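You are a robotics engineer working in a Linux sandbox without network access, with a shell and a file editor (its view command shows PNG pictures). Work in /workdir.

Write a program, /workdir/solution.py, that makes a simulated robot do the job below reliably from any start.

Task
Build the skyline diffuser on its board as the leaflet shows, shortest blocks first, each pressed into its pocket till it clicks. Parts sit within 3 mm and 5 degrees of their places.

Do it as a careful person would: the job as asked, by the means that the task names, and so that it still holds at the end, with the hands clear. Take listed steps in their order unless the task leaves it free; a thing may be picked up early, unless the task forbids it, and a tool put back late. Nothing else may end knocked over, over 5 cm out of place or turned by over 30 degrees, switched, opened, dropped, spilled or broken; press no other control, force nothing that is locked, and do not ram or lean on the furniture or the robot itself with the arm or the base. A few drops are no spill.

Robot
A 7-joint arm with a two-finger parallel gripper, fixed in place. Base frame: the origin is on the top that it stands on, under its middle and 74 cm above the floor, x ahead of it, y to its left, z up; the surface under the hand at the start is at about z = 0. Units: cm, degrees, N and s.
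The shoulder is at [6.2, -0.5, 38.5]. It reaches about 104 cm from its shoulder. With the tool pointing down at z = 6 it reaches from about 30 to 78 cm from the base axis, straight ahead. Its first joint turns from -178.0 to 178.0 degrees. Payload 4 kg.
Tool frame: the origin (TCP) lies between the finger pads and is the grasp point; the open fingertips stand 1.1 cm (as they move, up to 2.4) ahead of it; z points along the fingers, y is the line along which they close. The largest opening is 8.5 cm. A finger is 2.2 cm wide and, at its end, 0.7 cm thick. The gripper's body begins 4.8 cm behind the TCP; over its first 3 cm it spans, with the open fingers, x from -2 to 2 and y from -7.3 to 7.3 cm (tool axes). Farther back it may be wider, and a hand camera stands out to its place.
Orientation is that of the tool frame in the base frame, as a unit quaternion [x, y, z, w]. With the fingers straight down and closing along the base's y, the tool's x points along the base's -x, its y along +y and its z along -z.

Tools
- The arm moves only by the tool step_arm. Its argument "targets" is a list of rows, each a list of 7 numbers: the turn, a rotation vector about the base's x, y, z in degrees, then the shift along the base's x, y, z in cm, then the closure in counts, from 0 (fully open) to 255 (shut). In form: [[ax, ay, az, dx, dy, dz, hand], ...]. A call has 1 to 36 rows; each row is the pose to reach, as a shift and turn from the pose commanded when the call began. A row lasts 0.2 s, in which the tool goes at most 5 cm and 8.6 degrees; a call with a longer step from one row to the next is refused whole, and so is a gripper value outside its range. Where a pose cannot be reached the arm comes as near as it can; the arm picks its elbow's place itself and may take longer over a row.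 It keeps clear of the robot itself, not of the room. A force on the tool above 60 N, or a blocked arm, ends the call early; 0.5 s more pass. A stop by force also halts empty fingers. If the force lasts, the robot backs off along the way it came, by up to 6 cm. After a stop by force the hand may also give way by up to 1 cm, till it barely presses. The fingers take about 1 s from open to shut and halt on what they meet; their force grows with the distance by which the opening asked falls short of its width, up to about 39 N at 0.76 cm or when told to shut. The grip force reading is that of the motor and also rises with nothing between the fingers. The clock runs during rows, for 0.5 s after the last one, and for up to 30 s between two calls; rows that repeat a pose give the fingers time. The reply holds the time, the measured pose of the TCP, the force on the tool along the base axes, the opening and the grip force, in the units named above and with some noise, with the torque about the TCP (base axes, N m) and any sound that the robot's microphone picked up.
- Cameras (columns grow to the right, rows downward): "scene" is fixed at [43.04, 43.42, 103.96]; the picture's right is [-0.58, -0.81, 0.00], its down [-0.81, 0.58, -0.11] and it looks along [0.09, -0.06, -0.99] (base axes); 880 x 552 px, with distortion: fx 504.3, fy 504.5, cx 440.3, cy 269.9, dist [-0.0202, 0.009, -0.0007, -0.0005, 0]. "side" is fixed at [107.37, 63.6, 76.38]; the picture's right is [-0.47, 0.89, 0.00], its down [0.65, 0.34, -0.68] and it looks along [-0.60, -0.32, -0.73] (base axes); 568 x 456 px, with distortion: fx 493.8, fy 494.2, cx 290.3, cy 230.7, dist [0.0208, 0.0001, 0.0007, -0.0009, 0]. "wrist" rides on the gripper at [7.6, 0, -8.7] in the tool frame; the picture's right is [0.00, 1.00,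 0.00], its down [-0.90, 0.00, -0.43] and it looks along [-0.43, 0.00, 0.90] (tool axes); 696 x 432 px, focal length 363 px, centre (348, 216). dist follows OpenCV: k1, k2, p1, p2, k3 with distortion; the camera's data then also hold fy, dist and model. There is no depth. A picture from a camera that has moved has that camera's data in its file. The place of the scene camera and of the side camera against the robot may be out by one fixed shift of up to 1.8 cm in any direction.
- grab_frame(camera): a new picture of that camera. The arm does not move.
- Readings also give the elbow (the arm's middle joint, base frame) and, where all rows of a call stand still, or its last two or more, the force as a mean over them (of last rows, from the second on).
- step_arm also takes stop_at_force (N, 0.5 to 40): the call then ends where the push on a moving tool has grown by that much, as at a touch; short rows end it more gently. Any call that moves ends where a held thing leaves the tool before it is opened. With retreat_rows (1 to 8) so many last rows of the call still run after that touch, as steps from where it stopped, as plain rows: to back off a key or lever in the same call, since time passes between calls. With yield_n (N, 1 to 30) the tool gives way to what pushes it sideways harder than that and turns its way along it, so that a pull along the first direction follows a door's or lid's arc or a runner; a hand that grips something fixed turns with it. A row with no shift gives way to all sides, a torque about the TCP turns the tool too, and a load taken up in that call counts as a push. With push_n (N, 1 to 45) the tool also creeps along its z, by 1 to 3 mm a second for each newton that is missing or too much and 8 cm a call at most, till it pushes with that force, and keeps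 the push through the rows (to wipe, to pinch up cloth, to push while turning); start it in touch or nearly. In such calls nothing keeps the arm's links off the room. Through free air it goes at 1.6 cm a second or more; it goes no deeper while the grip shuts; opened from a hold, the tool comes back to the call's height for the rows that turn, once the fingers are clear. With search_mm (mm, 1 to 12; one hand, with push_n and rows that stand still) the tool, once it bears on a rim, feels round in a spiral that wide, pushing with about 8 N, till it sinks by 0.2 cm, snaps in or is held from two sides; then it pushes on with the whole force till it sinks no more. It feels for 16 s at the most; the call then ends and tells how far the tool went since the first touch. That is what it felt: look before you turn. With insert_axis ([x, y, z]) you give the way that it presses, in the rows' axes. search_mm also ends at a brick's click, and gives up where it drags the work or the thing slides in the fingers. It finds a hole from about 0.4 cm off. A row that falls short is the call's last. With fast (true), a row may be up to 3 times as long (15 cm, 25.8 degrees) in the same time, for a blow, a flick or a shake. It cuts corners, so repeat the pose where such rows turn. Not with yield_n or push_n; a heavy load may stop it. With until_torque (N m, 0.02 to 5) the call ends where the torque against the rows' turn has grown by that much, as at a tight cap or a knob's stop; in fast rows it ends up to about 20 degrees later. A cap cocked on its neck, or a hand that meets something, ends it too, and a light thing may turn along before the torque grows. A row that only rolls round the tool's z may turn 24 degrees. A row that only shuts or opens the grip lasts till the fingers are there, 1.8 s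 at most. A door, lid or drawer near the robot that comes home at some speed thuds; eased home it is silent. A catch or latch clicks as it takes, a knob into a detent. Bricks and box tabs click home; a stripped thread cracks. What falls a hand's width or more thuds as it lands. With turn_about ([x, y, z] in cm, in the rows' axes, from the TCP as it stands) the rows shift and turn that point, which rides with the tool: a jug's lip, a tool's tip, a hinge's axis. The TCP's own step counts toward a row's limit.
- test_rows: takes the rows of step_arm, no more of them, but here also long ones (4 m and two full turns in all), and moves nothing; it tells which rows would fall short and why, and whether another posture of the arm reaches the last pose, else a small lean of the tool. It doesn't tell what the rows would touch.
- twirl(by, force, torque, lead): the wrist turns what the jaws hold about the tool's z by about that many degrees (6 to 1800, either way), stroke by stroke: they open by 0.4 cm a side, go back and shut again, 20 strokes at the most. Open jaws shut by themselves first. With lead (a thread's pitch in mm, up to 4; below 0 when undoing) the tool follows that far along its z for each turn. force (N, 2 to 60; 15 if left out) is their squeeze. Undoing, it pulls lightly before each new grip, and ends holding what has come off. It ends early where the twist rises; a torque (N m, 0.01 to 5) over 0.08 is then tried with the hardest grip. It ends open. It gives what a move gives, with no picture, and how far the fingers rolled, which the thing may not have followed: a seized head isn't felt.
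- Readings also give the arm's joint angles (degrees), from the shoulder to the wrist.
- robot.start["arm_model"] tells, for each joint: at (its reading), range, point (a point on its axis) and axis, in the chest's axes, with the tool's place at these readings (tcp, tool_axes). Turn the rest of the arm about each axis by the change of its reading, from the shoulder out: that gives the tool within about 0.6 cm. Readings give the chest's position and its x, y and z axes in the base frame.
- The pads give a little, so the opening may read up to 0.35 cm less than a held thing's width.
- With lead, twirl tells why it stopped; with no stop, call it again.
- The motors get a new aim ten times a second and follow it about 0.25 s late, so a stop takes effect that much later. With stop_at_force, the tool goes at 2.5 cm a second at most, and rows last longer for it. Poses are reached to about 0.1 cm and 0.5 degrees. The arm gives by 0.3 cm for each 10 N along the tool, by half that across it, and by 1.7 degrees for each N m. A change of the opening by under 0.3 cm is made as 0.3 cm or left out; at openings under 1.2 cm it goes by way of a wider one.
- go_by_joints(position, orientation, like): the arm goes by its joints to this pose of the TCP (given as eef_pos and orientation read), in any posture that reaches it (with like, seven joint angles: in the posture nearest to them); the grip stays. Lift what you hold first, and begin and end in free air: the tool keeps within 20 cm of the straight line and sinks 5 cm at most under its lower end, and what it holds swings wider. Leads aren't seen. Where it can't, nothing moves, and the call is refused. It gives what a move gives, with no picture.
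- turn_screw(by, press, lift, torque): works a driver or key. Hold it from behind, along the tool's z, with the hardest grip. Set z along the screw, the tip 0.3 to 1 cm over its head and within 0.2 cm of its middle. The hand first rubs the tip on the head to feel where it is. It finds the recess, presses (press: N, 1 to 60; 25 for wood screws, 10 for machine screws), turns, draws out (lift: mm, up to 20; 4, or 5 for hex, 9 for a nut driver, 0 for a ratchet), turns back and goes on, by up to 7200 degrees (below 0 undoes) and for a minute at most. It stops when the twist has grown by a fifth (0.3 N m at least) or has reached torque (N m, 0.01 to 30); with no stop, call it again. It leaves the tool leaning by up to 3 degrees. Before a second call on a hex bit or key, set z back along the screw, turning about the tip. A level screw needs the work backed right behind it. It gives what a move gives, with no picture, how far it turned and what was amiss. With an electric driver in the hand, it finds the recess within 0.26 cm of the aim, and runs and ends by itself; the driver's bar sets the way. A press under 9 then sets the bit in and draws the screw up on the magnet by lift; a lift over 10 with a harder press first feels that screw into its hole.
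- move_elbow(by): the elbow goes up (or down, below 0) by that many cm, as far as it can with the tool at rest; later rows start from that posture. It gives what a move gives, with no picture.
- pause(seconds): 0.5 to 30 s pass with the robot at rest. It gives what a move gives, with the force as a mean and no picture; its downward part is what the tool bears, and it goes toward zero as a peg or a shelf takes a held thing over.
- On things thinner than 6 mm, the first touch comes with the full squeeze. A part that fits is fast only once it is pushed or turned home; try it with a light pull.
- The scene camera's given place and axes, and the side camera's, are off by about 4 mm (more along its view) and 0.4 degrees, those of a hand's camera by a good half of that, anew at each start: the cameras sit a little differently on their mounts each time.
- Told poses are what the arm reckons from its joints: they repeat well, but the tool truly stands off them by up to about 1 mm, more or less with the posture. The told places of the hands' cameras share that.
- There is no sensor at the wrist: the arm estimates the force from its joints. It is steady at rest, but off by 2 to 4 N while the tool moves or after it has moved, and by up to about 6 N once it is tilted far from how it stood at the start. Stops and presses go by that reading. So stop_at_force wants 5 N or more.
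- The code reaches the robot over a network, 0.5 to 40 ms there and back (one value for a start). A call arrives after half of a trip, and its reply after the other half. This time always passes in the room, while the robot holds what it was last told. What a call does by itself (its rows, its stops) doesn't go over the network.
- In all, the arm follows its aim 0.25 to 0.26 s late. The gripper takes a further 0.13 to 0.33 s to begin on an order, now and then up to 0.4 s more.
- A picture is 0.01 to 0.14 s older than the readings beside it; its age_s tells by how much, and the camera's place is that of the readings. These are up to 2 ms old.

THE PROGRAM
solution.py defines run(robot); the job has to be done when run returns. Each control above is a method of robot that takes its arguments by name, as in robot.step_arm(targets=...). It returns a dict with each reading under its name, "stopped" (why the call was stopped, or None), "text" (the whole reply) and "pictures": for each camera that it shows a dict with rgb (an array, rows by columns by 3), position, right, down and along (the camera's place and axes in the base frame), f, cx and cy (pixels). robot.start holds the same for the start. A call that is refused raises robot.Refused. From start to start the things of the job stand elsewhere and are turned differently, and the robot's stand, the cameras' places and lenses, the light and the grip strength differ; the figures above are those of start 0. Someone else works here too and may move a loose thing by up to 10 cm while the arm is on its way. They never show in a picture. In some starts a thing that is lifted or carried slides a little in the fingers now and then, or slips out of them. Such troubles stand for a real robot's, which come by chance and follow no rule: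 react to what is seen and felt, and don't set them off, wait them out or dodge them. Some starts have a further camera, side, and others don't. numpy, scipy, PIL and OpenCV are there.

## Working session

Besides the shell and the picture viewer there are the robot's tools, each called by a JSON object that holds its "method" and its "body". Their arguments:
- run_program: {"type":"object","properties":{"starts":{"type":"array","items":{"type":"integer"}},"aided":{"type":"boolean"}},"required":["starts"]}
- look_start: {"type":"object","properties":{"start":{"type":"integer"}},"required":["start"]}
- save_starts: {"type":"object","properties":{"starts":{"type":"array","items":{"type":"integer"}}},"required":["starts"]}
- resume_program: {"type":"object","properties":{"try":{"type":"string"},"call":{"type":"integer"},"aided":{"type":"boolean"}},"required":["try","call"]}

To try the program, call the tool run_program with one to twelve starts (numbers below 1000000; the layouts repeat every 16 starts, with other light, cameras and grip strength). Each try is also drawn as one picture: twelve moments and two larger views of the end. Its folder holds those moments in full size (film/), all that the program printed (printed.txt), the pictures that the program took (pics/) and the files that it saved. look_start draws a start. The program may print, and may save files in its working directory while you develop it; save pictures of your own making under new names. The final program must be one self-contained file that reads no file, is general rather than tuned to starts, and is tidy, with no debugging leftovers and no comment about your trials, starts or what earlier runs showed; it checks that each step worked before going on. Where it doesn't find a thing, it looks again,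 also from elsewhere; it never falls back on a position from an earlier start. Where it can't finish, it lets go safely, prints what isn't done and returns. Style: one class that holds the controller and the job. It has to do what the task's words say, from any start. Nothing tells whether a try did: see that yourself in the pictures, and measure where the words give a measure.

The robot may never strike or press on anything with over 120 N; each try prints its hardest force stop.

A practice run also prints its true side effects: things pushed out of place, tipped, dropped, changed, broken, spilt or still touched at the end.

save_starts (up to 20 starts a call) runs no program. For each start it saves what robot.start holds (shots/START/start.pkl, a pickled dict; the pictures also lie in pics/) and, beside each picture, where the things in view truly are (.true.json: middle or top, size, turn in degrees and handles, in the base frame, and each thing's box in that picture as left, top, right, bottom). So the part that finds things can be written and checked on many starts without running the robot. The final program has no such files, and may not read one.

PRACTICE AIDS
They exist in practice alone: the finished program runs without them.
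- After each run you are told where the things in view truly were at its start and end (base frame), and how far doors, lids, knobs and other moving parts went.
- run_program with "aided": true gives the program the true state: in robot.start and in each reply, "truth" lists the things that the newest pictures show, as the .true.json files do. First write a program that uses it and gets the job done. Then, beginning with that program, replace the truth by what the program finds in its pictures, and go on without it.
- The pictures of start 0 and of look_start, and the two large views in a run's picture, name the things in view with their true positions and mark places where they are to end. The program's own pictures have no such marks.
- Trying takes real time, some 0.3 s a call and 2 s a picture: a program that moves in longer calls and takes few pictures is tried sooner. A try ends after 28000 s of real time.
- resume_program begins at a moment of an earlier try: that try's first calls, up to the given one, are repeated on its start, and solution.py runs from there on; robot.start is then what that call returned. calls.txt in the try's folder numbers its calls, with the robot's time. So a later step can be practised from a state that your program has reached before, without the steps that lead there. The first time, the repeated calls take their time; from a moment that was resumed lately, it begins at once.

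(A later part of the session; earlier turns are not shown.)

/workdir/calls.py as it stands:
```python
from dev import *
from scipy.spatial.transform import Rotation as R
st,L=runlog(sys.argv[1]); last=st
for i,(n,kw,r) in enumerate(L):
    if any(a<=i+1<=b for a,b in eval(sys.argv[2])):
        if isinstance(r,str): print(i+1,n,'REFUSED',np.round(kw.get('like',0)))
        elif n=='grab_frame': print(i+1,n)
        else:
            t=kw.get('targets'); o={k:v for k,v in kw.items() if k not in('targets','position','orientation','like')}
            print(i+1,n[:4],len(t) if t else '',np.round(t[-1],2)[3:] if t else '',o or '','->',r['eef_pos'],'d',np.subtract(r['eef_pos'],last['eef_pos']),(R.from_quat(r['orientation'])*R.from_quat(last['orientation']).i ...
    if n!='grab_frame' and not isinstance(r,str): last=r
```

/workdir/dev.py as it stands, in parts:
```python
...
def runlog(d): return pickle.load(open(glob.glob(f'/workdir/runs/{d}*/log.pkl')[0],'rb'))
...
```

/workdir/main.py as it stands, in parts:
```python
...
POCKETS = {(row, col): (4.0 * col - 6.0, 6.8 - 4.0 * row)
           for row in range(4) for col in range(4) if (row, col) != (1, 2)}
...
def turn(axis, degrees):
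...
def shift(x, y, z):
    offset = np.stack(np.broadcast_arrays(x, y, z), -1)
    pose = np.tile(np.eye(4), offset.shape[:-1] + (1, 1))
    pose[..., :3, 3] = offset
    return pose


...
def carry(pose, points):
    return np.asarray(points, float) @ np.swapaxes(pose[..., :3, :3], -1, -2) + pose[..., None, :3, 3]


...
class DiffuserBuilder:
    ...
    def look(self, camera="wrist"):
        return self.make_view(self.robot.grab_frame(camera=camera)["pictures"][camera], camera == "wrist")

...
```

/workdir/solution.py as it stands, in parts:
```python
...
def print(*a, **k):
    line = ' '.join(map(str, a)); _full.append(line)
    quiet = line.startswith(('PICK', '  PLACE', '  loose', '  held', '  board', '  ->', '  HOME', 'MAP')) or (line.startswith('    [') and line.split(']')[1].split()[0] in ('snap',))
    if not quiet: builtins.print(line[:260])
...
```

{"method": "run_program", "body": {"starts": [304,311,319,327,335,325,326,322], "aided": true}}

```text
start 304: the program ran to its end; ended at 1090 s after 657 calls; force stops 0; side effects: none; picture: runs/014_start304/film.png
truly, at the start (base frame, cm): diffuser board middle [55.2, 21.6, 2.2], turned -174.0 degrees; yellow block middle [50.4, 42.1, 1.8], turned 108.0 degrees; yellow block middle [80.7, 38.2, 1.8], turned 165.0 degrees; yellow block middle [43.3, 40.9, 1.8], turned -149.0 degrees; yellow block middle [71.1, 13.5, 1.8], turned -154.0 degrees; teal block middle [70.4, 32.5, 1.9], turned 73.0 degrees; teal block middle [26.2, 26.9, 1.9], turned 110.0 degrees; teal block middle [41.3, 10.8, 3.0], turned 177.0 degrees; red block middle [60.7, 42.2, 4.3], turned -139.0 degrees; red block middle [78.0, 21.3, 4.3], turned -162.0 degrees; red block middle [39.5, 31.8, 4.3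], turned -172.0 degrees; red block middle [73.9, 2.0, 4.3], turned 167.0 degrees; black block middle [32.6, 39.6, 5.5], turned 167.0 degrees; black block middle [77.0, 29.0, 5.5], turned -166.0 degrees; black block middle [37.6, 23.4, 5.5], turned -173.0 degrees; black block middle [33.4, 12.7, 5.5], turned 175.0 degrees
truly, at the end (base frame, cm): diffuser board middle [55.2, 21.6, 2.2], turned -174.0 degrees; yellow block middle [57.1, 23.0, 5.1], turned 96.0 degrees; yellow block middle [60.6, 27.4, 5.1], turned 6.0 degrees; yellow block middle [57.9, 15.1, 5.1], turned -84.0 degrees; yellow block middle [49.1, 22.2, 5.1], turned -174.0 degrees; teal block middle [61.4, 19.5, 6.3], turned -174.0 degrees; teal block middle [52.7, 26.6, 6.3], turned -84.0 degrees; teal block middle [49.9, 14.3, 6.3], turned -174.0 degrees; red block middle [53.1, 22.6, 7.6], turned -174.0 degrees; red block middle [56.6, 27.0, 7.6], turned -174.0 degrees; red block middle [61.8, 15.5, 7.6], turned -174.0 degrees; red block middle [49.5, 18.2, 7.6], turned -174.0 degrees; black block middle [48.7, 26.2, 8.8], turned 96.0 degrees; black block middle [53.9, 14.7, 8.8], turned -174.0 degrees; black block middle [57.5, 19.1, 8.8], turned -84.0 degrees; black block middle [61.0, 23.4, 8.8], turned 6.0 degrees
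BOARD [55.28 21.67] [ 0.17 -0.02 -0.22 -0.07  0.25 -0.05] 1.0 6 t 43.4
STOCK 15 views 7 cpu 7 [('t', [71.5, 35.4, 1.9], -0.0), ('t', [25.2, 29.7, 1.9], -0.0)] t 53.3
REFUSED go_by_joints it found no way there; nothing moved
REFUSED go_by_joints it found no way there; nothing moved
    [393] stopped in row 3: the held thing left the tool; the commanded pose is now the measured one  F=[2.1, 0.3, -1.4]  z=11.36
Looking again: the red block slipped out of the fingers.
STOCK 15 views 3 cpu 4 [] t 687.9
    [647] SEARCH stopped in row 5: it sank and bears again, or is held from two sides; the commanded pose is now the measured one  F=[1.2, -1.1, 1.7] [-0.06, -0.17, -2.35] z=13.64
The diffuser is built.
END t 1089.9 calls 657 seated 15

start 311: the program ran to its end; ended at 1304 s after 746 calls; force stops 0; side effects: none; picture: runs/014_start311/film.png
truly, at the start (base frame, cm): diffuser board middle [32.3, -39.9, 2.2], turned 135.0 degrees; yellow block middle [32.8, -16.1, 1.8], turned 148.0 degrees; yellow block middle [60.1, -46.1, 1.8], turned 161.0 degrees; yellow block middle [24.6, -13.9, 1.8], turned 110.0 degrees; yellow block middle [33.8, -58.9, 1.8], turned 146.0 degrees; teal block middle [44.7, -47.8, 3.0], turned 111.0 degrees; teal block middle [10.5, -23.0, 1.9], turned 37.0 degrees; teal block middle [14.0, -38.1, 1.9], turned -39.0 degrees; red block middle [50.0, -42.8, 1.9], turned -67.0 degrees; red block middle [39.5, -53.2, 4.3], turned 138.0 degrees; red block middle [41.1, -25.2, 4.3], turned 107.0 degrees; red block middle [42.6, -63.1, 4.3], turned 125.0 degrees; black block middle [27.9, -20.7, 5.5], turned 142.0 degrees; black block middle [52.4, -55.8, 5.5], turned 141.0 degrees; black block middle [21.0, -31.9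, 1.9], turned 20.0 degrees; black block middle [6.4, -30.4, 5.5], turned 110.0 degrees
truly, at the end (base frame, cm): diffuser board middle [32.3, -39.9, 2.2], turned 135.0 degrees; yellow block middle [28.9, -46.1, 5.1], turned 135.0 degrees; yellow block middle [28.9, -34.8, 5.1], turned 135.0 degrees; yellow block middle [40.2, -40.4, 5.1], turned 45.0 degrees; yellow block middle [34.5, -40.4, 5.1], turned 135.0 degrees; teal block middle [34.5, -34.8, 6.3], turned -45.0 degrees; teal block middle [34.5, -46.1, 6.3], turned -45.0 degrees; teal block middle [23.2, -40.4, 6.3], turned 135.0 degrees; red block middle [37.4, -37.6, 7.6], turned -45.0 degrees; red block middle [31.7, -48.9, 7.6], turned -45.0 degrees; red block middle [26.0, -37.6, 7.6], turned 135.0 degrees; red block middle [31.7, -37.6, 7.6], turned 45.0 degrees; black block middle [26.0, -43.3, 8.8], turned -135.0 degrees; black block middle [31.7, -32.0, 8.8], turned 135.0 degrees; black block middle [37.4, -43.3, 8.8], turned -45.0 degrees; black block middle [31.7, -43.3, 8.8], turned -135.0 degrees
BOARD [ 32.46 -39.79] [ 0.07  0.17 -0.29  0.26 -0.31  0.05] 1.0 6 t 39.9
STOCK 15 views 6 cpu 6 [('b', [26.4, -29.9, 1.9], 0.0), ('r', [51.8, -46.7, 1.9], -0.0), ('t', [13.1, -21.0, 1.9], 0.0), ('t', [16.6, -39.9, 1.9], 0.0)] t 39.9
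Looking again: the yellow block or a neighbour is not where it was.
STOCK 15 views 4 cpu 4 [('b', [26.3, -29.8, 1.9], 0.0), ('r', [51.8, -46.6, 1.9], -0.0), ('t', [13.1, -21.0, 1.9], 0.0), ('t', [16.5, -39.9, 1.9], 0.0)] t 235.4
Looking again: the teal block or a neighbour is not where it was.
STOCK 15 views 4 cpu 3 [('b', [26.3, -29.9, 1.8], 0.0), ('r', [51.8, -46.6, 1.9], 0.0), ('t', [13.1, -21.0, 1.9], 0.0)] t 513.7
The diffuser is built.
END t 1304.0 calls 746 seated 15

start 319: the program ran to its end; ended at 1015 s after 605 calls; force stops 0; side effects: none; picture: runs/014_start319/film.png
truly, at the start (base frame, cm): diffuser board middle [62.1, 0.5, 2.2], turned -176.0 degrees; yellow block middle [47.7, 16.8, 1.8], turned -71.0 degrees; yellow block middle [85.0, 9.7, 1.8], turned -179.0 degrees; yellow block middle [37.9, 7.2, 1.8], turned -170.0 degrees; yellow block middle [76.7, -14.4, 1.8], turned -174.0 degrees; teal block middle [76.0, 4.8, 3.0], turned -177.0 degrees; teal block middle [36.4, -7.4, 1.9], turned -50.0 degrees; teal block middle [44.1, -14.1, 1.9], turned -109.0 degrees; red block middle [76.8, 11.0, 4.3], turned 154.0 degrees; red block middle [76.0, -3.5, 4.3], turned 174.0 degrees; red block middle [56.0, 15.7, 4.3], turned -180.0 degrees; red block middle [82.8, -12.7, 4.3], turned -161.0 degrees; black block middle [35.1, 14.4, 5.5], turned -176.0 degrees; black block middle [83.0, 3.6, 5.5], turned 176.0 degrees; black block middle [45.4, -2.2, 5.5], turned 166.0 degrees; black block middle [36.6, -14.8, 5.5], turned 169.0 degrees
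truly, at the end (base frame, cm): diffuser board middle [62.1, 0.5, 2.2], turned -176.0 degrees; yellow block middle [56.0, 1.4, 5.1], turned -86.0 degrees; yellow block middle [64.0, 1.9, 5.1], turned -176.0 degrees; yellow block middle [67.7, 6.1, 5.1], turned -176.0 degrees; yellow block middle [64.5, -6.1, 5.1], turned -86.0 degrees; teal block middle [59.8, 5.6, 6.3], turned 4.0 degrees; teal block middle [68.3, -1.9, 6.3], turned -86.0 degrees; teal block middle [56.5, -6.6, 6.3], turned 94.0 degrees; red block middle [63.8, 5.9, 7.6], turned -176.0 degrees; red block middle [60.0, 1.6, 7.6], turned 94.0 degrees; red block middle [56.3, -2.6, 7.6], turned -176.0 degrees; red block middle [68.5, -5.9, 7.6], turned -86.0 degrees; black block middle [64.3, -2.1, 8.8], turned -86.0 degrees; black block middle [68.0, 2.1, 8.8], turned 94.0 degrees; black block middle [55.8, 5.3, 8.8], turned -177.0 degrees; black block middle [60.5, -6.4, 8.8], turned -86.0 degrees
BOARD [62.11  0.7 ] [-0.01  0.01 -0.38  0.16 -0.12 -0.12] 1.0 6 t 43.7
STOCK 15 views 6 cpu 6 [('t', [38.4, -9.6, 1.9], 0.0), ('t', [43.2, -16.8, 1.9], -0.0)] t 43.7
The diffuser is built.
END t 1015.4 calls 605 seated 15

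start 327: the program ran to its end; ended at 1863 s after 1030 calls; force stops 0; side effects: none; picture: runs/014_start327/film.png
truly, at the start (base frame, cm): diffuser board middle [32.3, -39.9, 2.2], turned 135.0 degrees; yellow block middle [32.8, -16.1, 1.8], turned 148.0 degrees; yellow block middle [60.1, -46.1, 1.8], turned 161.0 degrees; yellow block middle [24.6, -13.9, 1.8], turned 110.0 degrees; yellow block middle [33.8, -58.9, 1.8], turned 146.0 degrees; teal block middle [44.7, -47.8, 3.0], turned 111.0 degrees; teal block middle [10.5, -23.0, 1.9], turned 37.0 degrees; teal block middle [14.0, -38.1, 1.9], turned -39.0 degrees; red block middle [50.0, -42.8, 1.9], turned -67.0 degrees; red block middle [39.5, -53.2, 4.3], turned 138.0 degrees; red block middle [41.1, -25.2, 4.3], turned 107.0 degrees; red block middle [42.6, -63.1, 4.3], turned 125.0 degrees; black block middle [27.9, -20.7, 5.5], turned 142.0 degrees; black block middle [52.4, -55.8, 5.5], turned 141.0 degrees; black block middle [21.0, -31.9, 1.9], turned 20.0 degrees; black block middle [6.4, -30.4, 5.5], turned 110.0 degrees
truly, at the end (base frame, cm): diffuser board middle [32.3, -39.9, 2.2], turned 135.0 degrees; yellow block middle [28.9, -34.8, 5.1], turned 45.0 degrees; yellow block middle [28.9, -46.1, 5.1], turned -135.0 degrees; yellow block middle [40.2, -40.4, 5.1], turned 45.0 degrees; yellow block middle [34.5, -40.4, 5.1], turned 135.0 degrees; teal block middle [34.5, -34.8, 6.3], turned -45.0 degrees; teal block middle [34.5, -46.1, 6.3], turned -45.0 degrees; teal block middle [23.2, -40.4, 6.3], turned -135.0 degrees; red block middle [37.4, -37.6, 7.6], turned 135.0 degrees; red block middle [31.7, -48.9, 7.6], turned -45.0 degrees; red block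 middle [26.0, -37.6, 7.6], turned 135.0 degrees; red block middle [31.7, -37.6, 7.6], turned 135.0 degrees; black block middle [31.7, -43.3, 8.9], turned -134.0 degrees; black block middle [37.4, -43.3, 8.8], turned 45.0 degrees; black block middle [26.0, -43.3, 8.8], turned 45.0 degrees; black block middle [31.7, -31.9, 8.8], turned 135.0 degrees
BOARD [ 32.42 -39.76] [-0.06  0.13 -0.49  0.05 -0.06 -0.19] 1.0 6 t 41.5
STOCK 15 views 6 cpu 6 [('b', [26.3, -29.8, 1.9], 0.0), ('r', [51.8, -46.6, 1.9], -0.0), ('t', [13.0, -21.0, 1.9], 0.0), ('t', [16.5, -40.0, 1.9], 0.0)] t 41.5
Looking again: the yellow block or a neighbour is not where it was.
STOCK 15 views 4 cpu 4 [('b', [26.3, -29.8, 1.9], 0.0), ('b', [5.7, -30.3, 11.0], -1.0), ('r', [51.7, -46.6, 1.9], -0.0), ('t', [16.5, -40.0, 1.9], 0.0), ('t', [13.0, -21.0, 1.9], 0.0)] t 76.8
Looking again: the yellow block or a neighbour is not where it was.
STOCK 15 views 4 cpu 3 [('b', [26.3, -29.8, 1.9], -0.0), ('r', [51.8, -46.6, 1.9], 0.0), ('t', [13.1, -21.1, 1.9], 0.0), ('t', [16.5, -39.9, 1.8], 0.0)] t 276.4
    [464] stopped in row 6: the held thing left the tool; the commanded pose is now the measured one  F=[-0.7, 0.7, -0.3]  z=21.83
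Looking again: the red block slipped out of the fingers.
STOCK 15 views 3 cpu 1 [('b', [26.3, -29.9, 1.9], 0.0), ('r', [51.8, -46.6, 1.9], 0.0)] t 817.6
REFUSED go_by_joints it found no way there; nothing moved
REFUSED go_by_joints it found no way there; nothing moved
    [657] SEARCH   F=[-2.6, -2.9, 8.4] [-0.04, 0.05, -0.1] z=14.44
Looking again: the black block does not sit in its pocket.
INSPECT black [ 36.95 -33.     9.53] 1 684
INSPECT black [ 42.25 -36.8    7.32] 1 699
INSPECT black [ 33.14 -43.97   9.42] 1 714
INSPECT black [ 21.13 -48.89   3.7 ] 0 729
STOCK 15 views 21 cpu 63 [('b', [26.3, -29.8, 1.9], 0.0), ('b', [24.5, -44.5, 7.2], -0.5)] t 1326.7
    [867] stopped in row 4: the held thing left the tool; the commanded pose is now the measured one  F=[-2.1, 2.3, -2.7]  z=13.05
Looking again: the black block slipped out of the fingers.
STOCK 15 views 3 cpu 0 [('b', [18.5, -30.2, 1.9], 0.0)] t 1613.8
    [903] the held thing left the tool; the commanded pose is now the measured one thud F=[-2.0, 1.5, -1.6]  z=24.74
Looking again: the black block slipped out of the fingers.
STOCK 15 views 3 cpu 0 [('b', [19.1, -31.8, 1.9], 0.0)] t 1673.8
    [998] SEARCH stopped in row 5: it sank and bears again, or is held from two sides; the commanded pose is now the measured one  F=[-0.8, 0.0, 0.7] [0.17, 0.29, -0.15] z=18.18
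Looking again: the black block did not go into its pocket.
STOCK 15 views 3 cpu 0 [] t 1831.0
The diffuser is built.
END t 1863.3 calls 1030 seated 15

start 335: the program ran to its end; ended at 1032 s after 617 calls; force stops 0; side effects: none; picture: runs/014_start335/film.png
truly, at the start (base frame, cm): diffuser board middle [62.1, 0.5, 2.2], turned -176.0 degrees; yellow block middle [47.7, 16.8, 1.8], turned -71.0 degrees; yellow block middle [85.0, 9.7, 1.8], turned -179.0 degrees; yellow block middle [37.9, 7.2, 1.8], turned -170.0 degrees; yellow block middle [76.7, -14.4, 1.8], turned -174.0 degrees; teal block middle [76.0, 4.8, 3.0], turned -177.0 degrees; teal block middle [36.4, -7.4, 1.9], turned -50.0 degrees; teal block middle [44.1, -14.1, 1.9], turned -109.0 degrees; red block middle [76.8, 11.0, 4.3], turned 154.0 degrees; red block middle [76.0, -3.5, 4.3], turned 174.0 degrees; red block middle [56.0, 15.7, 4.3], turned -180.0 degrees; red block middle [82.8, -12.7, 4.3], turned -161.0 degrees; black block middle [35.1, 14.4, 5.5], turned -176.0 degrees; black block middle [83.0, 3.6, 5.5], turned 176.0 degrees; black block middle [45.4, -2.2, 5.5], turned 166.0 degrees; black block middle [36.6, -14.8, 5.5], turned 169.0 degrees
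truly, at the end (base frame, cm): diffuser board middle [62.1, 0.5, 2.2], turned -176.0 degrees; yellow block middle [56.0, 1.3, 5.1], turned -86.0 degrees; yellow block middle [67.7, 6.1, 5.1], turned 94.0 degrees; yellow block middle [64.0, 1.9, 5.1], turned -176.0 degrees; yellow block middle [64.5, -6.1, 5.1], turned -86.0 degrees; teal block middle [59.8, 5.6, 6.3], turned 4.0 degrees; teal block middle [56.5, -6.6, 6.3], turned -176.0 degrees; teal block middle [68.3, -1.9, 6.3], turned -176.0 degrees; red block middle [63.7, 5.9, 7.6], turned -176.0 degrees; red block middle [60.0, 1.6, 7.6], turned 94.0 degrees; red block middle [56.3, -2.6, 7.6], turned -176.0 degrees; red block middle [68.5, -5.9, 7.6], turned -86.0 degrees; black block middle [60.5, -6.4, 8.8], turned -86.0 degrees; black block middle [64.3, -2.1, 8.8], turned -86.0 degrees; black block middle [68.0, 2.1, 8.8], turned 93.0 degrees; black block middle [55.8, 5.3, 8.8], turned -176.0 degrees
BOARD [62.16  0.58] [-0.1   0.22  0.15  0.32 -0.14 -0.14] 0.99 6 t 44.5
STOCK 15 views 6 cpu 6 [('t', [38.4, -9.7, 1.9], 0.0), ('t', [43.2, -17.0, 1.9], -0.0)] t 44.5
REFUSED go_by_joints it found no way there; nothing moved
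The diffuser is built.
END t 1032.5 calls 617 seated 15

start 325: the program ran to its end; ended at 1132 s after 659 calls; force stops 0; side effects: none; picture: runs/014_start325/film.png
truly, at the start (base frame, cm): diffuser board middle [29.0, -48.1, 2.2], turned 138.0 degrees; yellow block middle [33.8, -27.6, 1.8], turned -34.0 degrees; yellow block middle [59.2, -50.3, 1.8], turned -43.0 degrees; yellow block middle [23.9, -33.2, 1.8], turned 132.0 degrees; yellow block middle [34.8, -63.5, 1.8], turned -135.0 degrees; teal block middle [44.5, -55.5, 1.9], turned 138.0 degrees; teal block middle [12.1, -23.5, 1.9], turned -147.0 degrees; teal block middle [11.7, -45.3, 3.0], turned 122.0 degrees; red block middle [47.8, -43.4, 4.3], turned 128.0 degrees; red block middle [50.4, -60.9, 4.3], turned 138.0 degrees; red block middle [38.5, -34.1, 4.3], turned 146.0 degrees; red block middle [39.8, -73.7, 4.3], turned 167.0 degrees; black block middle [26.4, -23.4, 5.5], turned 142.0 degrees; black block middle [41.4, -61.0, 5.5], turned 160.0 degrees; black block middle [18.5, -37.7, 5.5], turned 140.0 degrees; black block middle [8.1, -36.0, 5.5], turned 102.0 degrees
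truly, at the end (base frame, cm): diffuser board middle [29.0, -48.0, 2.2], turned 138.0 degrees; yellow block middle [31.3, -48.5, 5.1], turned -132.0 degrees; yellow block middle [25.3, -43.1, 5.1], turned -42.0 degrees; yellow block middle [26.0, -54.4, 5.1], turned -42.0 degrees; yellow block middle [36.9, -48.2, 5.1], turned -132.0 degrees; teal block middle [20.0, -49.1, 6.3], turned 48.0 degrees; teal block middle [31.6, -54.1, 6.3], turned 48.0 degrees; teal block middle [31.0, -42.8, 6.3], turned 48.0 degrees; red block middle [28.3, -45.8, 7.6], turned 48.0 degrees; red block middle [33.9, -45.5, 7.6], turned 138.0 degrees; red block middle [22.7, -46.1, 7.6], turned 138.0 degrees; red block middle [28.9, -57.1, 7.6], turned -131.0 degrees; black block middle [34.3, -51.1, 8.8], turned 48.0 degrees; black block middle [28.6, -51.5, 8.8], turned -132.0 degrees; black block middle [23.0, -51.8, 8.8], turned -132.0 degrees; black block middle [28.0, -40.2, 8.8], turned 138.0 degrees
BOARD [ 28.91 -48.15] [ 0.02  0.01 -0.15  0.09 -0.13 -0.  ] 1.0 6 t 40.1
STOCK 15 views 6 cpu 6 [('t', [42.3, -53.5, 1.9], 0.0), ('t', [9.4, -25.1, 1.9], 0.0)] t 40.1
    [151]   F=[-3.1, 1.9, 19.5]  z=9.94
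Looking again: the yellow block does not sit in its pocket.
INSPECT yellow [ 36.88 -48.02   6.84] 0 173
STOCK 15 views 6 cpu 6 [('t', [42.2, -53.5, 1.9], 0.0), ('t', [9.4, -25.1, 1.9], 0.0)] t 311.3
    [181]   F=[-5.3, 6.2, 30.2]  z=9.25
    [185]   F=[-1.3, 4.6, 25.5]  z=9.25
    [189]   F=[-4.0, 5.3, 29.1]  z=9.25
    [193]   F=[-3.6, 5.3, 36.1]  z=9.22
  NO CLICK (3, 0)
The diffuser is built.
END t 1132.0 calls 659 seated 15

start 326: the program ran to its end; ended at 943 s after 570 calls; force stops 0; side effects: none; picture: runs/014_start326/film.png
truly, at the start (base frame, cm): diffuser board middle [55.9, -6.0, 2.2], turned -177.0 degrees; yellow block middle [48.7, 9.2, 1.8], turned -74.0 degrees; yellow block middle [75.3, 7.1, 1.8], turned 171.0 degrees; yellow block middle [29.8, 1.1, 1.8], turned 172.0 degrees; yellow block middle [71.7, -14.9, 1.8], turned -175.0 degrees; teal block middle [73.0, -0.1, 3.0], turned 155.0 degrees; teal block middle [29.4, -10.2, 1.9], turned 126.0 degrees; teal block middle [40.2, -19.3, 3.0], turned 154.0 degrees; red block middle [62.0, 11.8, 4.3], turned 173.0 degrees; red block middle [72.9, -7.9, 4.3], turned -177.0 degrees; red block middle [40.6, 0.2, 4.3], turned -177.0 degrees; red block middle [82.5, -13.3, 4.3], turned -172.0 degrees; black block middle [29.5, 9.2, 5.5], turned 175.0 degrees; black block middle [79.1, -1.8, 5.5], turned 175.0 degrees; black block middle [41.8, -8.4, 5.5], turned 173.0 degrees; black block middle [30.9, -19.2, 5.5], turned 153.0 degrees
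truly, at the end (base frame, cm): diffuser board middle [55.9, -6.0, 2.2], turned -177.0 degrees; yellow block middle [49.8, -5.2, 5.1], turned -87.0 degrees; yellow block middle [57.8, -4.7, 5.1], turned -177.0 degrees; yellow block middle [61.6, -0.5, 5.1], turned -87.0 degrees; yellow block middle [58.3, -12.7, 5.1], turned 3.0 degrees; teal block middle [50.3, -13.2, 6.3], turned -177.0 degrees; teal block middle [62.1, -8.5, 6.3], turned 3.0 degrees; teal block middle [53.6, -1.0, 6.3], turned 93.0 degrees; red block middle [53.8, -5.0, 7.6], turned 93.0 degrees; red block middle [50.1, -9.2, 7.6], turned -177.0 degrees; red block middle [62.3, -12.5, 7.6], turned 3.0 degrees; red block middle [57.6, -0.7, 7.6], turned -177.0 degrees; black block middle [61.8, -4.5, 8.8], turned 93.0 degrees; black block middle [54.3, -12.9, 8.8], turned -87.0 degrees; black block middle [49.6, -1.2, 8.8], turned -177.0 degrees; black block middle [58.1, -8.7, 8.8], turned -87.0 degrees
BOARD [56.01 -6.04] [ 0.1  -0.03  0.2   0.31 -0.17 -0.14] 1.0 6 t 44.4
STOCK 15 views 6 cpu 6 [('t', [27.7, -7.8, 1.9], -0.0)] t 44.4
    [41]   F=[-4.1, -1.3, 19.6]  z=7.79
    [44] SEARCH stopped in row 5: it sank and bears again, or is held from two sides; the commanded pose is now the measured one  F=[-0.8, -0.3, 0.7] [-0.09, -0.03, -0.68] z=7.1
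The diffuser is built.
END t 942.7 calls 570 seated 15

start 322: the program ran to its end; ended at 1076 s after 631 calls; force stops 0; side effects: none; picture: runs/014_start322/film.png
truly, at the start (base frame, cm): diffuser board middle [43.2, 37.1, 2.2], turned -132.0 degrees; yellow block middle [16.5, 38.5, 1.8], turned -59.0 degrees; yellow block middle [42.6, 67.5, 1.8], turned 118.0 degrees; yellow block middle [24.9, 17.8, 1.8], turned -115.0 degrees; yellow block middle [60.1, 40.8, 1.8], turned -141.0 degrees; teal block middle [48.2, 54.4, 3.0], turned -172.0 degrees; teal block middle [24.5, 31.7, 3.0], turned -117.0 degrees; teal block middle [37.6, 19.0, 3.0], turned -114.0 degrees; red block middle [35.2, 58.8, 4.3], turned -137.0 degrees; red block middle [55.0, 51.7, 4.3], turned -112.0 degrees; red block middle [23.3, 43.7, 4.3], turned -151.0 degrees; red block middle [65.1, 48.9, 1.9], turned -174.0 degrees; black block middle [14.5, 23.3, 5.5], turned -148.0 degrees; black block middle [52.4, 59.8, 5.5], turned -143.0 degrees; black block middle [31.5, 26.6, 1.9], turned -175.0 degrees; black block middle [29.1, 12.6, 5.5], turned -147.0 degrees
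truly, at the end (base frame, cm): diffuser board middle [43.2, 37.1, 2.2], turned -133.0 degrees; yellow block middle [49.6, 34.0, 5.1], turned 47.0 degrees; yellow block middle [43.7, 39.4, 5.1], turned 137.0 degrees; yellow block middle [43.4, 45.1, 5.1], turned -133.0 degrees; yellow block middle [38.3, 33.5, 5.1], turned -132.0 degrees; teal block middle [44.2, 28.1, 6.3], turned -133.0 degrees; teal block middle [38.0, 39.2, 6.3], turned -132.0 degrees; teal block middle [49.3, 39.7, 6.3], turned 48.0 degrees; red block middle [41.2, 30.8, 7.6], turned -133.0 degrees; red block middle [41.0, 36.5, 7.6], turned 138.0 degrees; red block middle [52.3, 37.0, 7.6], turned -43.0 degrees; red block middle [40.7, 42.1, 7.6], turned -43.0 degrees; black block middle [46.6, 36.7, 8.8], turned -43.0 degrees; black block middle [35.3, 36.2, 8.8], turned -132.0 degrees; black block middle [46.4, 42.4, 8.8], turned -43.0 degrees; black block middle [46.9, 31.1, 8.8], turned -42.0 degrees
BOARD [43.03 37.17] [ 0.06 -0.03  0.12  0.08 -0.2   0.05] 1.0 6 t 41.1
STOCK 15 views 6 cpu 6 [('b', [25.8, 26.1, 1.9], -0.0), ('r', [60.6, 48.6, 1.9], 0.0)] t 41.1
Looking again: the teal block or a neighbour is not where it was.
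STOCK 15 views 4 cpu 4 [('b', [25.8, 26.1, 2.0], -0.0), ('r', [60.6, 48.5, 1.9], 0.0)] t 321.5
The diffuser is built.
END t 1075.8 calls 631 seated 15
```

```bash
cd /workdir; grep -n -A14 "\[657\]" runs/014_start327/full.txt | cut -c1-150 | head -8; grep -B9 "\[657\]" runs/014_start327/full.txt | cut -c1-150;  python calls.py 014_start327 '[(646,666)]' | cut -c1-215; echo; tail -22 runs/014_start327/full.txt | cut -c1-150; python calls.py 014_start327 '[(988,1000),(1015,1030)]' | cut -c1-215
```

```text
191:    [657] SEARCH   F=[-2.6, -2.9, 8.4] [-0.04, 0.05, -0.1] z=14.44
192-  -> set z 4.05
193-Looking again: the black block does not sit in its pocket.
194-INSPECT black [ 36.95 -33.     9.53] 1 684
195-INSPECT black [ 42.25 -36.8    7.32] 1 699
196-INSPECT black [ 33.14 -43.97   9.42] 1 714
197-INSPECT black [ 21.13 -48.89   3.7 ] 0 729
198-STOCK 15 views 21 cpu 63 [('b', [26.3, -29.8, 1.9], 0.0), ('b', [24.5, -44.5, 7.2], -0.5)] t 1326.7
  HOME (3, 3)
PICK ('black', array([ 52.63, -55.69]), 'tilt', 8, 'lean', 8) cpu 0.1 [631] t 1071.0
  loose 1.00/106 err [ 0.12  0.2  -0.04] tilt 0.0/0
  loose 1.00/212 err [ 0.1   0.2  -0.07] tilt 0.0/0
  PLACE (0, 2) cpu 0.0
  held 0.96/109 moved [ 0.07 -0.01  0.04  0.  ] err [-0.04 -0.04 -0.13] tilt 0.4/0
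  board 0.86/449 moved [-0.02 -0.01  0.04]
  held 0.94/109 moved [-0.04 -0.    0.01  0.  ] err [-0.07 -0.04 -0.15] tilt 0.4/1
  board 0.86/441 moved [-0.   -0.    0.02]
    [657] SEARCH   F=[-2.6, -2.9, 8.4] [-0.04, 0.05, -0.1] z=14.44
646 go_b    -> [26.04, -43.21, 24.32] d [-19.34   6.8   -0.01] [-0.4 -0.3 83.7] F [-0.6, -0.2, -0.9] [0.03, -0.2, -0.19] 3.81   
647 step 2 [  0.02  -0.04   0.   255.  ]  -> [26.03, -43.34, 24.32] d [-0.01 -0.13  0.  ] [ 0.5  0.7 -0.1] F [0.2, 0.3, -1.2] [0.0, -0.13, -0.14] 3.81   
648 grab_frame
649 step 4 [ -0.03   0.02  -1.32 255.  ] {'stop_at_force': 9.0} -> [26.07, -43.28, 23.01] d [ 0.04  0.06 -1.31] [-0.5 -0.7  0.1] F [-0.9, 0.6, 0.0] [-0.21, -0.15, 0.04] 3.81   
650 grab_frame
651 step 2 [ -0.04  -0.02   0.01 255.  ]  -> [25.96, -43.3, 23.01] d [-0.11 -0.02  0.  ] [-0.  -0.   0.5] F [0.3, -0.4, 0.3] [-0.01, -0.01, -0.04] 3.81   
652 step 2 [  0.07  -0.     0.01 255.  ]  -> [26.04, -43.29, 23.01] d [0.08 0.01 0.  ] [ 0.5  0.7 -0.6] F [-0.4, -0.3, -0.5] [0.01, -0.09, -0.26] 3.81   
653 step 21 [  0.     0.    -9.55 255.  ] {'stop_at_force': 7} -> [26.11, -43.3, 14.55] d [ 0.07 -0.01 -8.46] [-0.1 -0.1 -0. ] F [0.5, 0.4, -0.3] [-0.26, 0.09, -0.01] 3.81 stopped in row 20: the force on the tool  
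654 step 10 [ -0.1    0.22  -0.9  255.  ]  -> [26.03, -43.35, 14.51] d [-0.08 -0.05 -0.04] [-0.1 -0.3 -0. ] F [-0.6, -0.2, 15.3] [0.03, 0.05, -0.08] 3.81   
655 step 4 [  0.02  -0.27   0.86 255.  ]  -> [26.04, -43.32, 14.52] d [0.01 0.03 0.01] [0.2 0.3 0. ] F [0.4, 1.3, 1.6] [-0.09, 0.08, -0.07] 3.81   
656 step 4 [  0.     0.    -1.06 255.  ] {'stop_at_force': 7} -> [26.03, -43.32, 14.52] d [-0.01  0.    0.  ] [-0.   0.1  0. ] F [-0.9, 0.3, 1.0] [-0.02, -0.14, -0.07] 3.81 stopped in row 3: the force on the tool   
657 step 5 [  0.   0.   0. 255.] {'push_n': 14, 'search_mm': 3, 'insert_axis': [0, 0, -1]} -> [25.96, -43.33, 14.44] d [-0.07 -0.01 -0.08] [-0.6  0.  -0.4] F [-2.6, -2.9, 8.4] [-0.14, -0.06, -0.17] 3.81   
658 step 3 [  0.     0.    -0.97 255.  ] {'stop_at_force': 7} -> [25.96, -43.31, 14.42] d [ 0.    0.02 -0.02] [0.1 0.  0.4] F [0.0, 0.6, 0.8] [-0.08, -0.04, -0.12] 3.81 stopped in row 2: the force on the tool   
659 step 3 [ 0.  0.  0. 93.]  -> [25.96, -43.31, 14.42] d [0. 0. 0.] [0. 0. 0.] F [0.2, 0.3, 0.2] [-0.14, -0.04, -0.12] 5.41   
660 step 3 [ 0.   -0.    4.32 93.  ]  -> [25.94, -43.29, 18.72] d [-0.02  0.02  4.3 ] [0. 0. 0.] F [-1.3, 1.0, -0.4] [-0.32, -0.25, -0.08] 5.41   
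661 step 3 [  0.   0.   0. 255.]  -> [25.93, -43.29, 18.7] d [-0.01  0.   -0.02] [0. 0. 0.] F [-1.2, 1.0, -0.5] [-0.31, -0.25, -0.09] 0.0   
662 step 3 [  0.24   0.14  -0.32 255.  ] {'stop_at_force': 9.0} -> [26.22, -43.21, 18.44] d [ 0.29  0.08 -0.26] [-4.9  4.9  0.2] F [0.5, 0.3, 0.2] [-0.2, 0.03, -0.08] 0.0   
663 step 6 [ -0.05   0.06  -2.06 255.  ] {'stop_at_force': 7} -> [26.2, -43.16, 16.3] d [-0.02  0.05 -2.14] [-0.4 -0.  -0.4] F [-0.3, 0.4, 1.4] [-0.07, -0.02, -0.09] 0.0   
664 step 2 [  0.   0.   2. 255.]  -> [26.16, -43.13, 18.41] d [-0.04  0.03  2.11] [0. 0. 0.] F [0.1, 0.6, 0.0] [0.02, 0.0, -0.16] 0.0   
665 step 4 [  0.   0.   6. 255.]  -> [26.14, -43.16, 24.32] d [-0.02 -0.03  5.91] [0. 0. 0.] F [0.3, 1.2, 0.2] [-0.41, 0.0, -0.19] 0.0   
666 step 3 [0. 0. 0. 1.]  -> [26.13, -43.15, 24.31] d [-0.01  0.01 -0.01] [0. 0. 0.] F [0.3, 1.1, 0.3] [-0.4, -0.01, -0.18] 8.48   

  held 0.94/112 moved [ 0.18 -0.16  0.11 -0.  ] err [ 0.09  0.05 -0.03] tilt 0.3/1
PICK ('black', array([ 11.2 , -32.74]), 'tilt', 0, 'lean', 0) cpu 0.0 [972] t 1774.5
  loose 0.99/115 err [ 0.13  0.22 -0.04] tilt 0.0/0
  loose 0.99/230 err [ 0.13  0.23 -0.08] tilt 0.0/0
  PLACE (2, 0) cpu 0.0
  held 0.90/117 moved [-0.08 -0.01 -0.06  0.01] err [ 0.25  0.21 -0.08] tilt 0.5/0
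  board 0.90/468 moved [-0.   -0.02 -0.14]
  held 0.94/111 moved [0.05 0.03 0.01 0.  ] err [ 0.27  0.16 -0.1 ] tilt 0.3/1
  board 0.90/467 moved [-0.02  0.   -0.05]
    [998] SEARCH stopped in row 5: it sank and bears again, or is held from two sides; the commanded pose is now the measured one  F=[-0.8, 0.0, 0.7] 
Looking again: the black block did not go into its pocket.
STOCK 15 views 3 cpu 0 [] t 1831.0
  PLACE (2, 0) cpu 0.0
  held 0.97/108 moved [ 0.02 -0.18  0.44  3.24] err [ 0.09  0.2  -0.07] tilt 3.4/2
  board 0.91/362 moved [-0.02  0.01 -0.07]
  held 0.97/108 moved [ 0.01 -0.   -0.02 -0.  ] err [ 0.04  0.21 -0.04] tilt 0.2/1
  board 0.91/402 moved [ 0.   -0.01  0.01]
  -> set z 3.37
    [1027]  snap F=[-1.7, 1.4, 25.6]  z=16.73
  HOME (2, 0)
The diffuser is built.
END t 1863.3 calls 1030 seated 15
988 step 2 [ -0.03   0.01   0.   255.  ]  -> [37.45, -43.13, 25.75] d [-0.09  0.    0.05] [ 0.  -0.6  0. ] F [-1.5, 0.2, -1.2] [-0.31, -0.37, -0.04] 3.81   
989 grab_frame
990 step 2 [ -0.02  -0.07  -0.45 255.  ] {'stop_at_force': 9.0} -> [37.48, -43.16, 25.24] d [ 0.03 -0.03 -0.51] [-0.   0.6 -0.5] F [-0.2, 0.9, 0.3] [-0.24, -0.01, 0.0] 3.81   
991 grab_frame
992 step 2 [ -0.01  -0.03   0.07 255.  ]  -> [37.44, -43.17, 25.31] d [-0.04 -0.01  0.07] [ 0.1 -0.6  0.5] F [-0.8, 0.5, -0.5] [-0.29, -0.02, -0.09] 3.81   
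993 step 2 [  0.03  -0.02  -0.   255.  ]  -> [37.48, -43.28, 25.27] d [ 0.04 -0.11 -0.04] [-0.1  0.6 -0.5] F [-1.7, 1.4, -0.5] [-0.23, -0.36, -0.09] 3.81   
994 step 26 [  0.     0.   -12.03 255.  ] {'stop_at_force': 7} -> [37.49, -43.23, 18.41] d [ 0.01  0.05 -6.86] [ 0.1  0.  -0. ] F [-0.8, 1.6, 2.3] [-0.25, -0.14, -0.17] 3.81 stopped in row 16: the force on the tool 
995 step 10 [ -0.14   0.19  -0.9  255.  ]  -> [37.49, -43.15, 18.34] d [ 0.    0.08 -0.07] [-0.4 -0.2  0. ] F [0.3, 2.1, 14.8] [-0.21, 0.07, -0.18] 3.81   
996 step 4 [  0.14  -0.11   0.83 255.  ]  -> [37.47, -43.18, 18.36] d [-0.02 -0.03  0.02] [ 0.4  0.  -0. ] F [-0.3, -0.8, 1.7] [-0.27, -0.15, -0.12] 3.81   
997 step 12 [  0.     0.    -5.12 255.  ] {'stop_at_force': 7} -> [37.46, -43.13, 18.35] d [-0.01  0.05 -0.01] [-0.2  0.2 -0.1] F [-1.2, 1.1, 0.6] [-0.19, -0.11, -0.16] 3.81 stopped in row 3: the force on the tool  
998 step 5 [  0.   0.   0. 255.] {'push_n': 14, 'search_mm': 3, 'insert_axis': [0, 0, -1]} -> [37.64, -42.87, 18.18] d [ 0.18  0.26 -0.17] [-0.1  0.5  0.5] F [-0.8, 0.0, 0.7] [-0.26, -0.25, -0.07] 3.81 stopped in ro
999 step 11 [  0.     0.    -4.94 255.  ] {'stop_at_force': 7} -> [37.66, -42.86, 18.17] d [ 0.02  0.01 -0.01] [-0.   0.1 -0. ] F [-1.8, 1.3, 0.0] [-0.17, -0.28, -0.16] 3.81 stopped in row 3: the force on the tool  
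1000 step 4 [  0.   0.   6. 255.]  -> [37.62, -42.9, 24.2] d [-0.04 -0.04  6.03] [0. 0. 0.] F [-0.3, 1.6, -1.6] [-0.15, -0.12, -0.15] 3.81   
1015 grab_frame
1016 step 2 [ -0.07  -0.03  -0.04 255.  ]  -> [37.39, -43.27, 25.69] d [-0.11  0.01 -0.03] [0. 0. 0.] F [-0.5, 1.4, -0.7] [-0.23, -0.05, -0.27] 3.81   
1017 step 2 [  0.04  -0.04  -0.01 255.  ]  -> [37.38, -43.26, 25.67] d [-0.01  0.01 -0.02] [-0.5 -0.4  0.5] F [-0.2, 0.6, -0.5] [-0.15, -0.17, -0.07] 3.81   
1018 step 26 [  0.     0.   -12.01 255.  ] {'stop_at_force': 7} -> [37.35, -43.27, 14.53] d [ -0.03  -0.01 -11.14] [ 0.1 -0.  -0. ] F [0.5, 0.8, -0.9] [-0.2, 0.08, -0.03] 3.81 stopped in row 25: the force on the too
1019 step 10 [ -0.14   0.19  -0.9  255.  ]  -> [37.34, -43.18, 13.91] d [-0.01  0.09 -0.62] [-0.3 -0.2  0. ] F [-0.2, 0.6, 4.2] [-0.3, -0.3, -0.21] 3.81   
1020 step 4 [  0.13  -0.1    0.28 255.  ]  -> [37.39, -43.2, 13.95] d [ 0.05 -0.02  0.04] [0.2 0.3 0. ] F [-0.9, 0.5, -0.1] [-0.32, -0.22, -0.17] 3.81   
1021 step 2 [  0.     0.    -0.29 255.  ] {'stop_at_force': 7} -> [37.43, -43.23, 13.93] d [ 0.04 -0.03 -0.02] [0.  0.1 0. ] F [-2.0, 1.8, 3.8] [-0.26, -0.06, -0.12] 3.81   
1022 step 3 [ 0.  0.  0. 93.]  -> [37.41, -43.23, 13.93] d [-0.02  0.    0.  ] [-0.  -0.1 -0. ] F [-0.6, 1.2, 0.0] [-0.28, -0.19, -0.13] 5.41   
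1023 step 3 [ 0.    0.    4.04 93.  ]  -> [37.44, -43.24, 17.75] d [ 0.03 -0.01  3.82] [0. 0. 0.] F [-0.1, 0.4, -0.5] [-0.08, -0.08, -0.09] 5.41   
1024 step 3 [  0.   0.   0. 255.]  -> [37.45, -43.24, 17.73] d [ 0.01  0.   -0.02] [0. 0. 0.] F [-0.2, 0.5, -0.5] [-0.09, -0.09, -0.1] 0.0   
1025 step 3 [  0.04   0.1    0.6  255.  ] {'stop_at_force': 9.0} -> [37.42, -43.09, 18.29] d [-0.03  0.15  0.56] [-1.7 -2.1 -0. ] F [-0.8, 0.8, -1.3] [-0.18, -0.35, -0.26] 0.0   
1026 step 5 [  0.07  -0.05  -1.96 255.  ] {'stop_at_force': 7} -> [37.47, -43.13, 16.87] d [ 0.05 -0.04 -1.42] [-0.5  0.1 -0. ] F [0.6, 0.6, 0.5] [-0.26, -0.01, -0.29] 0.0 stopped in row 5: the force on the tool   
1027 step 10 [ -0.27   0.36  -1.68 255.  ]  -> [37.47, -43.11, 16.73] d [ 0.    0.02 -0.14] [-0.5 -0.3  0. ] F [-1.7, 1.4, 25.6] [0.09, 0.04, -0.14] 0.0  snap 
1028 step 4 [  0.27  -0.34   1.54 255.  ]  -> [37.48, -43.13, 16.74] d [ 0.01 -0.02  0.01] [ 0.5  0.3 -0. ] F [-0.2, 0.7, 3.1] [-0.15, -0.08, -0.1] 0.0   
1029 step 2 [  0.   0.   2. 255.]  -> [37.43, -43.03, 18.7] d [-0.05  0.1   1.96] [0. 0. 0.] F [-0.9, 0.3, 0.2] [-0.18, -0.23, -0.18] 0.0   
1030 step 8 [  0.   0.  15. 255.]  -> [37.44, -43.07, 33.76] d [ 0.01 -0.04 15.06] [-0.1 -0.1  0. ] F [-0.9, 0.8, -0.5] [-0.3, -0.35, -0.22] 0.0   
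```

```bash
cd /workdir; grep -n -E "PLACE \([0-3]|HOME|CLICK|snap|pop|-> set" runs/014_start327/full.txt | tail -22 | cut -c1-110; python - <<'E'
from dev import *
st,L=runlog('014_start327')
for i,(n,kw,r) in enumerate(L):
    if n=='grab_frame' and i>600:
        print(i+1,[(t['centre'],t['tilt']) for t in r['truth'] if 'black' in t['name'] and np.hypot(t['centre'][0]-31.7,t['centre'][1]+43.3)<1.5 and t['centre'][2]<9.8],end=' ')
print()
import re
calls=[int(x) for x in re.findall(r'\[(\d+)\]  snap',open('runs/014_start327/full.txt').read())]; print(calls)
E
```

```text
169:  -> set z 3.96
170:    [599]  snap F=[-2.6, 3.3, 30.5]  z=14.24
171:  HOME (3, 1)
175:  PLACE (3, 3) cpu 0.0
180:  -> set z 3.38
181:    [629]  snap F=[-2.6, 1.6, 34.6]  z=16.72
182:  HOME (3, 3)
186:  PLACE (0, 2) cpu 0.0
192:  -> set z 4.05
202:  PLACE (1, 1) cpu 0.0
207:  -> set z 3.35
208:    [758]  snap F=[-2.6, 3.8, 28.7]  z=16.73
209:  HOME (1, 1)
218:  PLACE (0, 2) cpu 0.0
223:  -> set z 3.34
224:    [824]  snap F=[-3.5, 1.4, 29.3]  z=16.73
225:  HOME (0, 2)
258:  PLACE (2, 0) cpu 0.0
266:  PLACE (2, 0) cpu 0.0
271:  -> set z 3.37
272:    [1027]  snap F=[-1.7, 1.4, 25.6]  z=16.73
273:  HOME (2, 0)
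605 [] 607 [] 618 [] 620 [] 635 [] 637 [] 648 [] 650 [] 669 [] 672 [] 675 [] 678 [] 681 [] 684 [] 687 [] 690 [] 693 [] 696 [] 699 [] 702 [] 705 [] 708 [] 711 [] 714 [] 717 [] 720 [] 723 [] 726 [] 729 [] 733 [] 735 [] 746 [] 748 [] 764 [([31.7, -43.3, 8.8], 0)] 766 [([31.7, -43.3, 8.8], 0)] 783 [([31.7, -43.3, 8.8], 0)] 797 [([31.7, -43.3, 8.8], 0)] 799 [([31.7, -43.3, 8.8], 0)] 810 [([31.7, -43.3, 8.8], 0)] 812 [([31.7, -43.3, 8.8], 0)] 830 [([31.7, -43.3, 8.8], 0)] 832 [([31.7, -43.3, 8.8], 0)] 843 [([31.7, -43.3, 8.8], 0)] 857 [([31.7, -43.3, 8.8], 0)] 859 [([31.7, -43.3, 8.8], 0)] 877 [([31.7, -43.3, 8.8], 0)] 880 [([31.7, -43.3, 8.8], 0)] 883 [([31.7, -43.3, 8.8], 0)] 892 [([31.7, -43.3, 8.8], 0)] 894 [([31.7, -43.3, 8.8], 0)] 913 [([31.7, -43.3, 8.8], 0)] 916 [([31.7, -43.3, 8.8], 0)] 919 [([31.7, -43.3, 8.8], 0)] 923 [([31.7, -43.3, 8.8], 0)] 925 [([31.7, -43.3, 8.8], 0)] 936 [([31.7, -43.3, 8.8], 0)] 950 [([31.7, -43.3, 8.8], 0)] 952 [([31.7, -43.3, 8.8], 0)] 968 [([31.7, -43.3, 8.8], 0)] 977 [([31.7, -43.3, 8.8], 0)] 979 [([31.7, -43.3, 8.8], 0)] 989 [([31.7, -43.3, 8.8], 0)] 991 [([31.7, -43.3, 8.8], 0)] 1004 [([31.7, -43.3, 8.9], 0)] 1007 [([31.7, -43.3, 8.9], 0)] 1010 [([31.7, -43.3, 8.9], 0)] 1013 [([31.7, -43.3, 8.9], 0)] 1015 [([31.7, -43.3, 8.9], 0)] 
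[64, 98, 132, 219, 253, 338, 419, 448, 506, 535, 599, 629, 758, 824, 1027]
```

```bash
cd /workdir; cat > t30.py <<'E'
from dev import *
import os
from scipy.spatial.transform import Rotation as R
rows=[]
for d in sorted(glob.glob('runs/01[1245]_*')):
    run=os.path.basename(d); st,L=runlog(run)
    T=[t for n,k,r in L if n=='grab_frame' and not isinstance(r,str) for t in (r.get('truth') or [])]
    B=np.array([t['centre'] for t in T if 'board' in t['name']]); by=np.median([t['yaw'] for t in T if 'board' in t['name']])
    M_=__import__('main'); P=M_.shift(*np.median(B,0)[:2],0)@M_.turn('z',by)
    # refine with seated blocks
    S=np.array([t['centre'] for t in T if 'block' in t['name'] and abs(t['centre'][2]-3.3-t['size'][2]/2)<.08 and t['tilt']==0])
    C=M_.carry(P,[(x,y,0) for x,y in M_.POCKETS.values()])[:,:2]
    S=np.unique(S[:,:2],axis=0); j=np.argmin(np.linalg.norm(S[:,None]-C,axis=2),1); ok=np.linalg.norm(S-C[j],axis=1)<.4; S,j=S[ok],j[ok]
    a=C[j]-P[:2,3]; A=np.zeros((len(j),2,3)); A[:,0,0]=A[:,1,1]=1; A[:,0,2]=-a[:,1]; A[:,1,2]=a[:,0]
    x=np.linalg.lstsq(A.reshape(-1,3),(S-C[j]).ravel(),rcond=None)[0]; a=C-P[:2,3]; C=C+x[:2]+x[2]*np.c_[-a[:,1],a[:,0]]
    last=None
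    for i,(n,kw,r) in enumerate(L):
        if isinstance(r,str): continue
        if n=='grab_frame': look=(last,r['truth'],i); continue
        if n=='step_arm' and kw.get('stop_at_force')==7 and abs(r['finger_gap']-3.8)<.3 and i-look[2]<=3:
            h,tr,_=look; tcp=np.array(h['eef_pos'])
            k=min([t for t in tr if 'block' in t['name']],key=lambda t:np.linalg.norm(t['centre']-tcp+[0,0,t['size'][2]/2-1]))
            rot=R.from_quat(r['orientation'])*R.from_quat(h['orientation']).inv()
            c=np.array(r['eef_pos'])+rot.apply(k['centre']-tcp); m=np.argmin(np.linalg.norm(C-c[:2],axis=1))
            if np.linalg.norm(C[m]-c[:2])<1.5:
                ax=R.from_quat(r['orientation']).as_matrix(); y=ax[:2,1]/np.linalg.norm(ax[:2,1]); xx=np.array([-y[1],y[0]])
                e=c[:2]-C[m]; ce=np.array(r['eef_pos'][:2])-np.array(last['eef_pos'][:2])
                rows.append((run[-3:],i+1,k['size'][2],e@xx,e@y,c[2]-k['size'][2]/2-3.3,k['tilt'],(k['yaw']-by+45)%90-45,ce@xx,ce@y,np.degrees(np.arccos(-ax[2,2]))))
        last=r
pickle.dump(rows,open('ins.pkl','wb'))
A=np.array([r[2:] for r in rows],float); print(len(A))
for h in (3.5,6,8.5,11):
    a=A[A[:,0]==h]; print(h,len(a),'ex',a[:,1].mean().round(2),a[:,1].std().round(2),'ey',a[:,2].mean().round(2),a[:,2].std().round(2),'tilt',a[:,4].mean().round(2),'drift',a[:,6:8].std(0),'heights',np.histogram(a[:,3],[-1,.3,.6,.8,1,1.3,20])[0])
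e=np.abs(A[:,1:3]).max(1)
for lo,hi in ((0,.05),(.05,.1),(.1,.15),(.15,.2),(.2,.25),(.25,1)):
    a=A[(e>=lo)&(e<hi)]; print(lo,hi,len(a),np.histogram(a[:,3],[-1,.3,.6,.8,1,1.3,20])[0])
for run in sorted({r[0] for r in rows}):
    a=np.array([r[2:] for r in rows if r[0]==run],float); print(run,a[:,1:3].mean(0),a[:,1:3].std(0),(a[:,3]>.6).sum(),end=' | ')
E
python t30.py
```

```text
293
3.5 80 ex 0.04 0.05 ey -0.01 0.05 tilt 0.38 drift [0.05 0.04] heights [35  1 20 23  1  0]
6 59 ex 0.05 0.05 ey -0.02 0.05 tilt 0.29 drift [0.04 0.04] heights [18  0 24 17  0  0]
8.5 76 ex 0.04 0.04 ey -0.01 0.04 tilt 0.34 drift [0.05 0.03] heights [33  1 26 16  0  0]
11 78 ex 0.08 0.06 ey -0.01 0.05 tilt 0.49 drift [0.05 0.04] heights [36  1 19 16  1  5]
0 0.05 106 [53  1 38 13  1  0]
0.05 0.1 127 [55  1 42 29  0  0]
0.1 0.15 42 [11  1  9 21  0  0]
0.15 0.2 14 [2 0 0 7 0 5]
0.2 0.25 3 [1 0 0 2 0 0]
0.25 1 1 [0 0 0 0 1 0]
101 [ 0.06 -0.03] [0.05 0.05] 12 | 106 [ 0.03 -0.02] [0.06 0.03] 7 | 115 [ 0.04 -0.02] [0.06 0.04] 10 | 209 [ 0.05 -0.02] [0.06 0.04] 10 | 210 [ 0.06 -0.  ] [0.06 0.06] 8 | 212 [ 0.05 -0.02] [0.05 0.05] 7 | 214 [ 0.03 -0.05] [0.07 0.05] 4 | 216 [0.06 0.  ] [0.05 0.07] 10 | 217 [ 0.06 -0.02] [0.04 0.05] 7 | 219 [ 0.06 -0.01] [0.05 0.05] 7 | 220 [ 0.04 -0.02] [0.03 0.04] 8 | 222 [0.05 0.  ] [0.06 0.05] 9 | 304 [ 0.06 -0.03] [0.05 0.05] 8 | 311 [ 0.06 -0.03] [0.05 0.04] 9 | 319 [ 0.06 -0.01] [0.04 0.03] 9 | 322 [ 0.06 -0.04] [0.05 0.04] 6 | 325 [0.05 0.02] [0.04 0.05] 9 | 326 [ 0.04 -0.04] [0.04 0.04] 6 | 327 [0.08 0.01] [0.08 0.03] 12 | 335 [0.06 0.02] [0.06 0.05] 10 | 
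```

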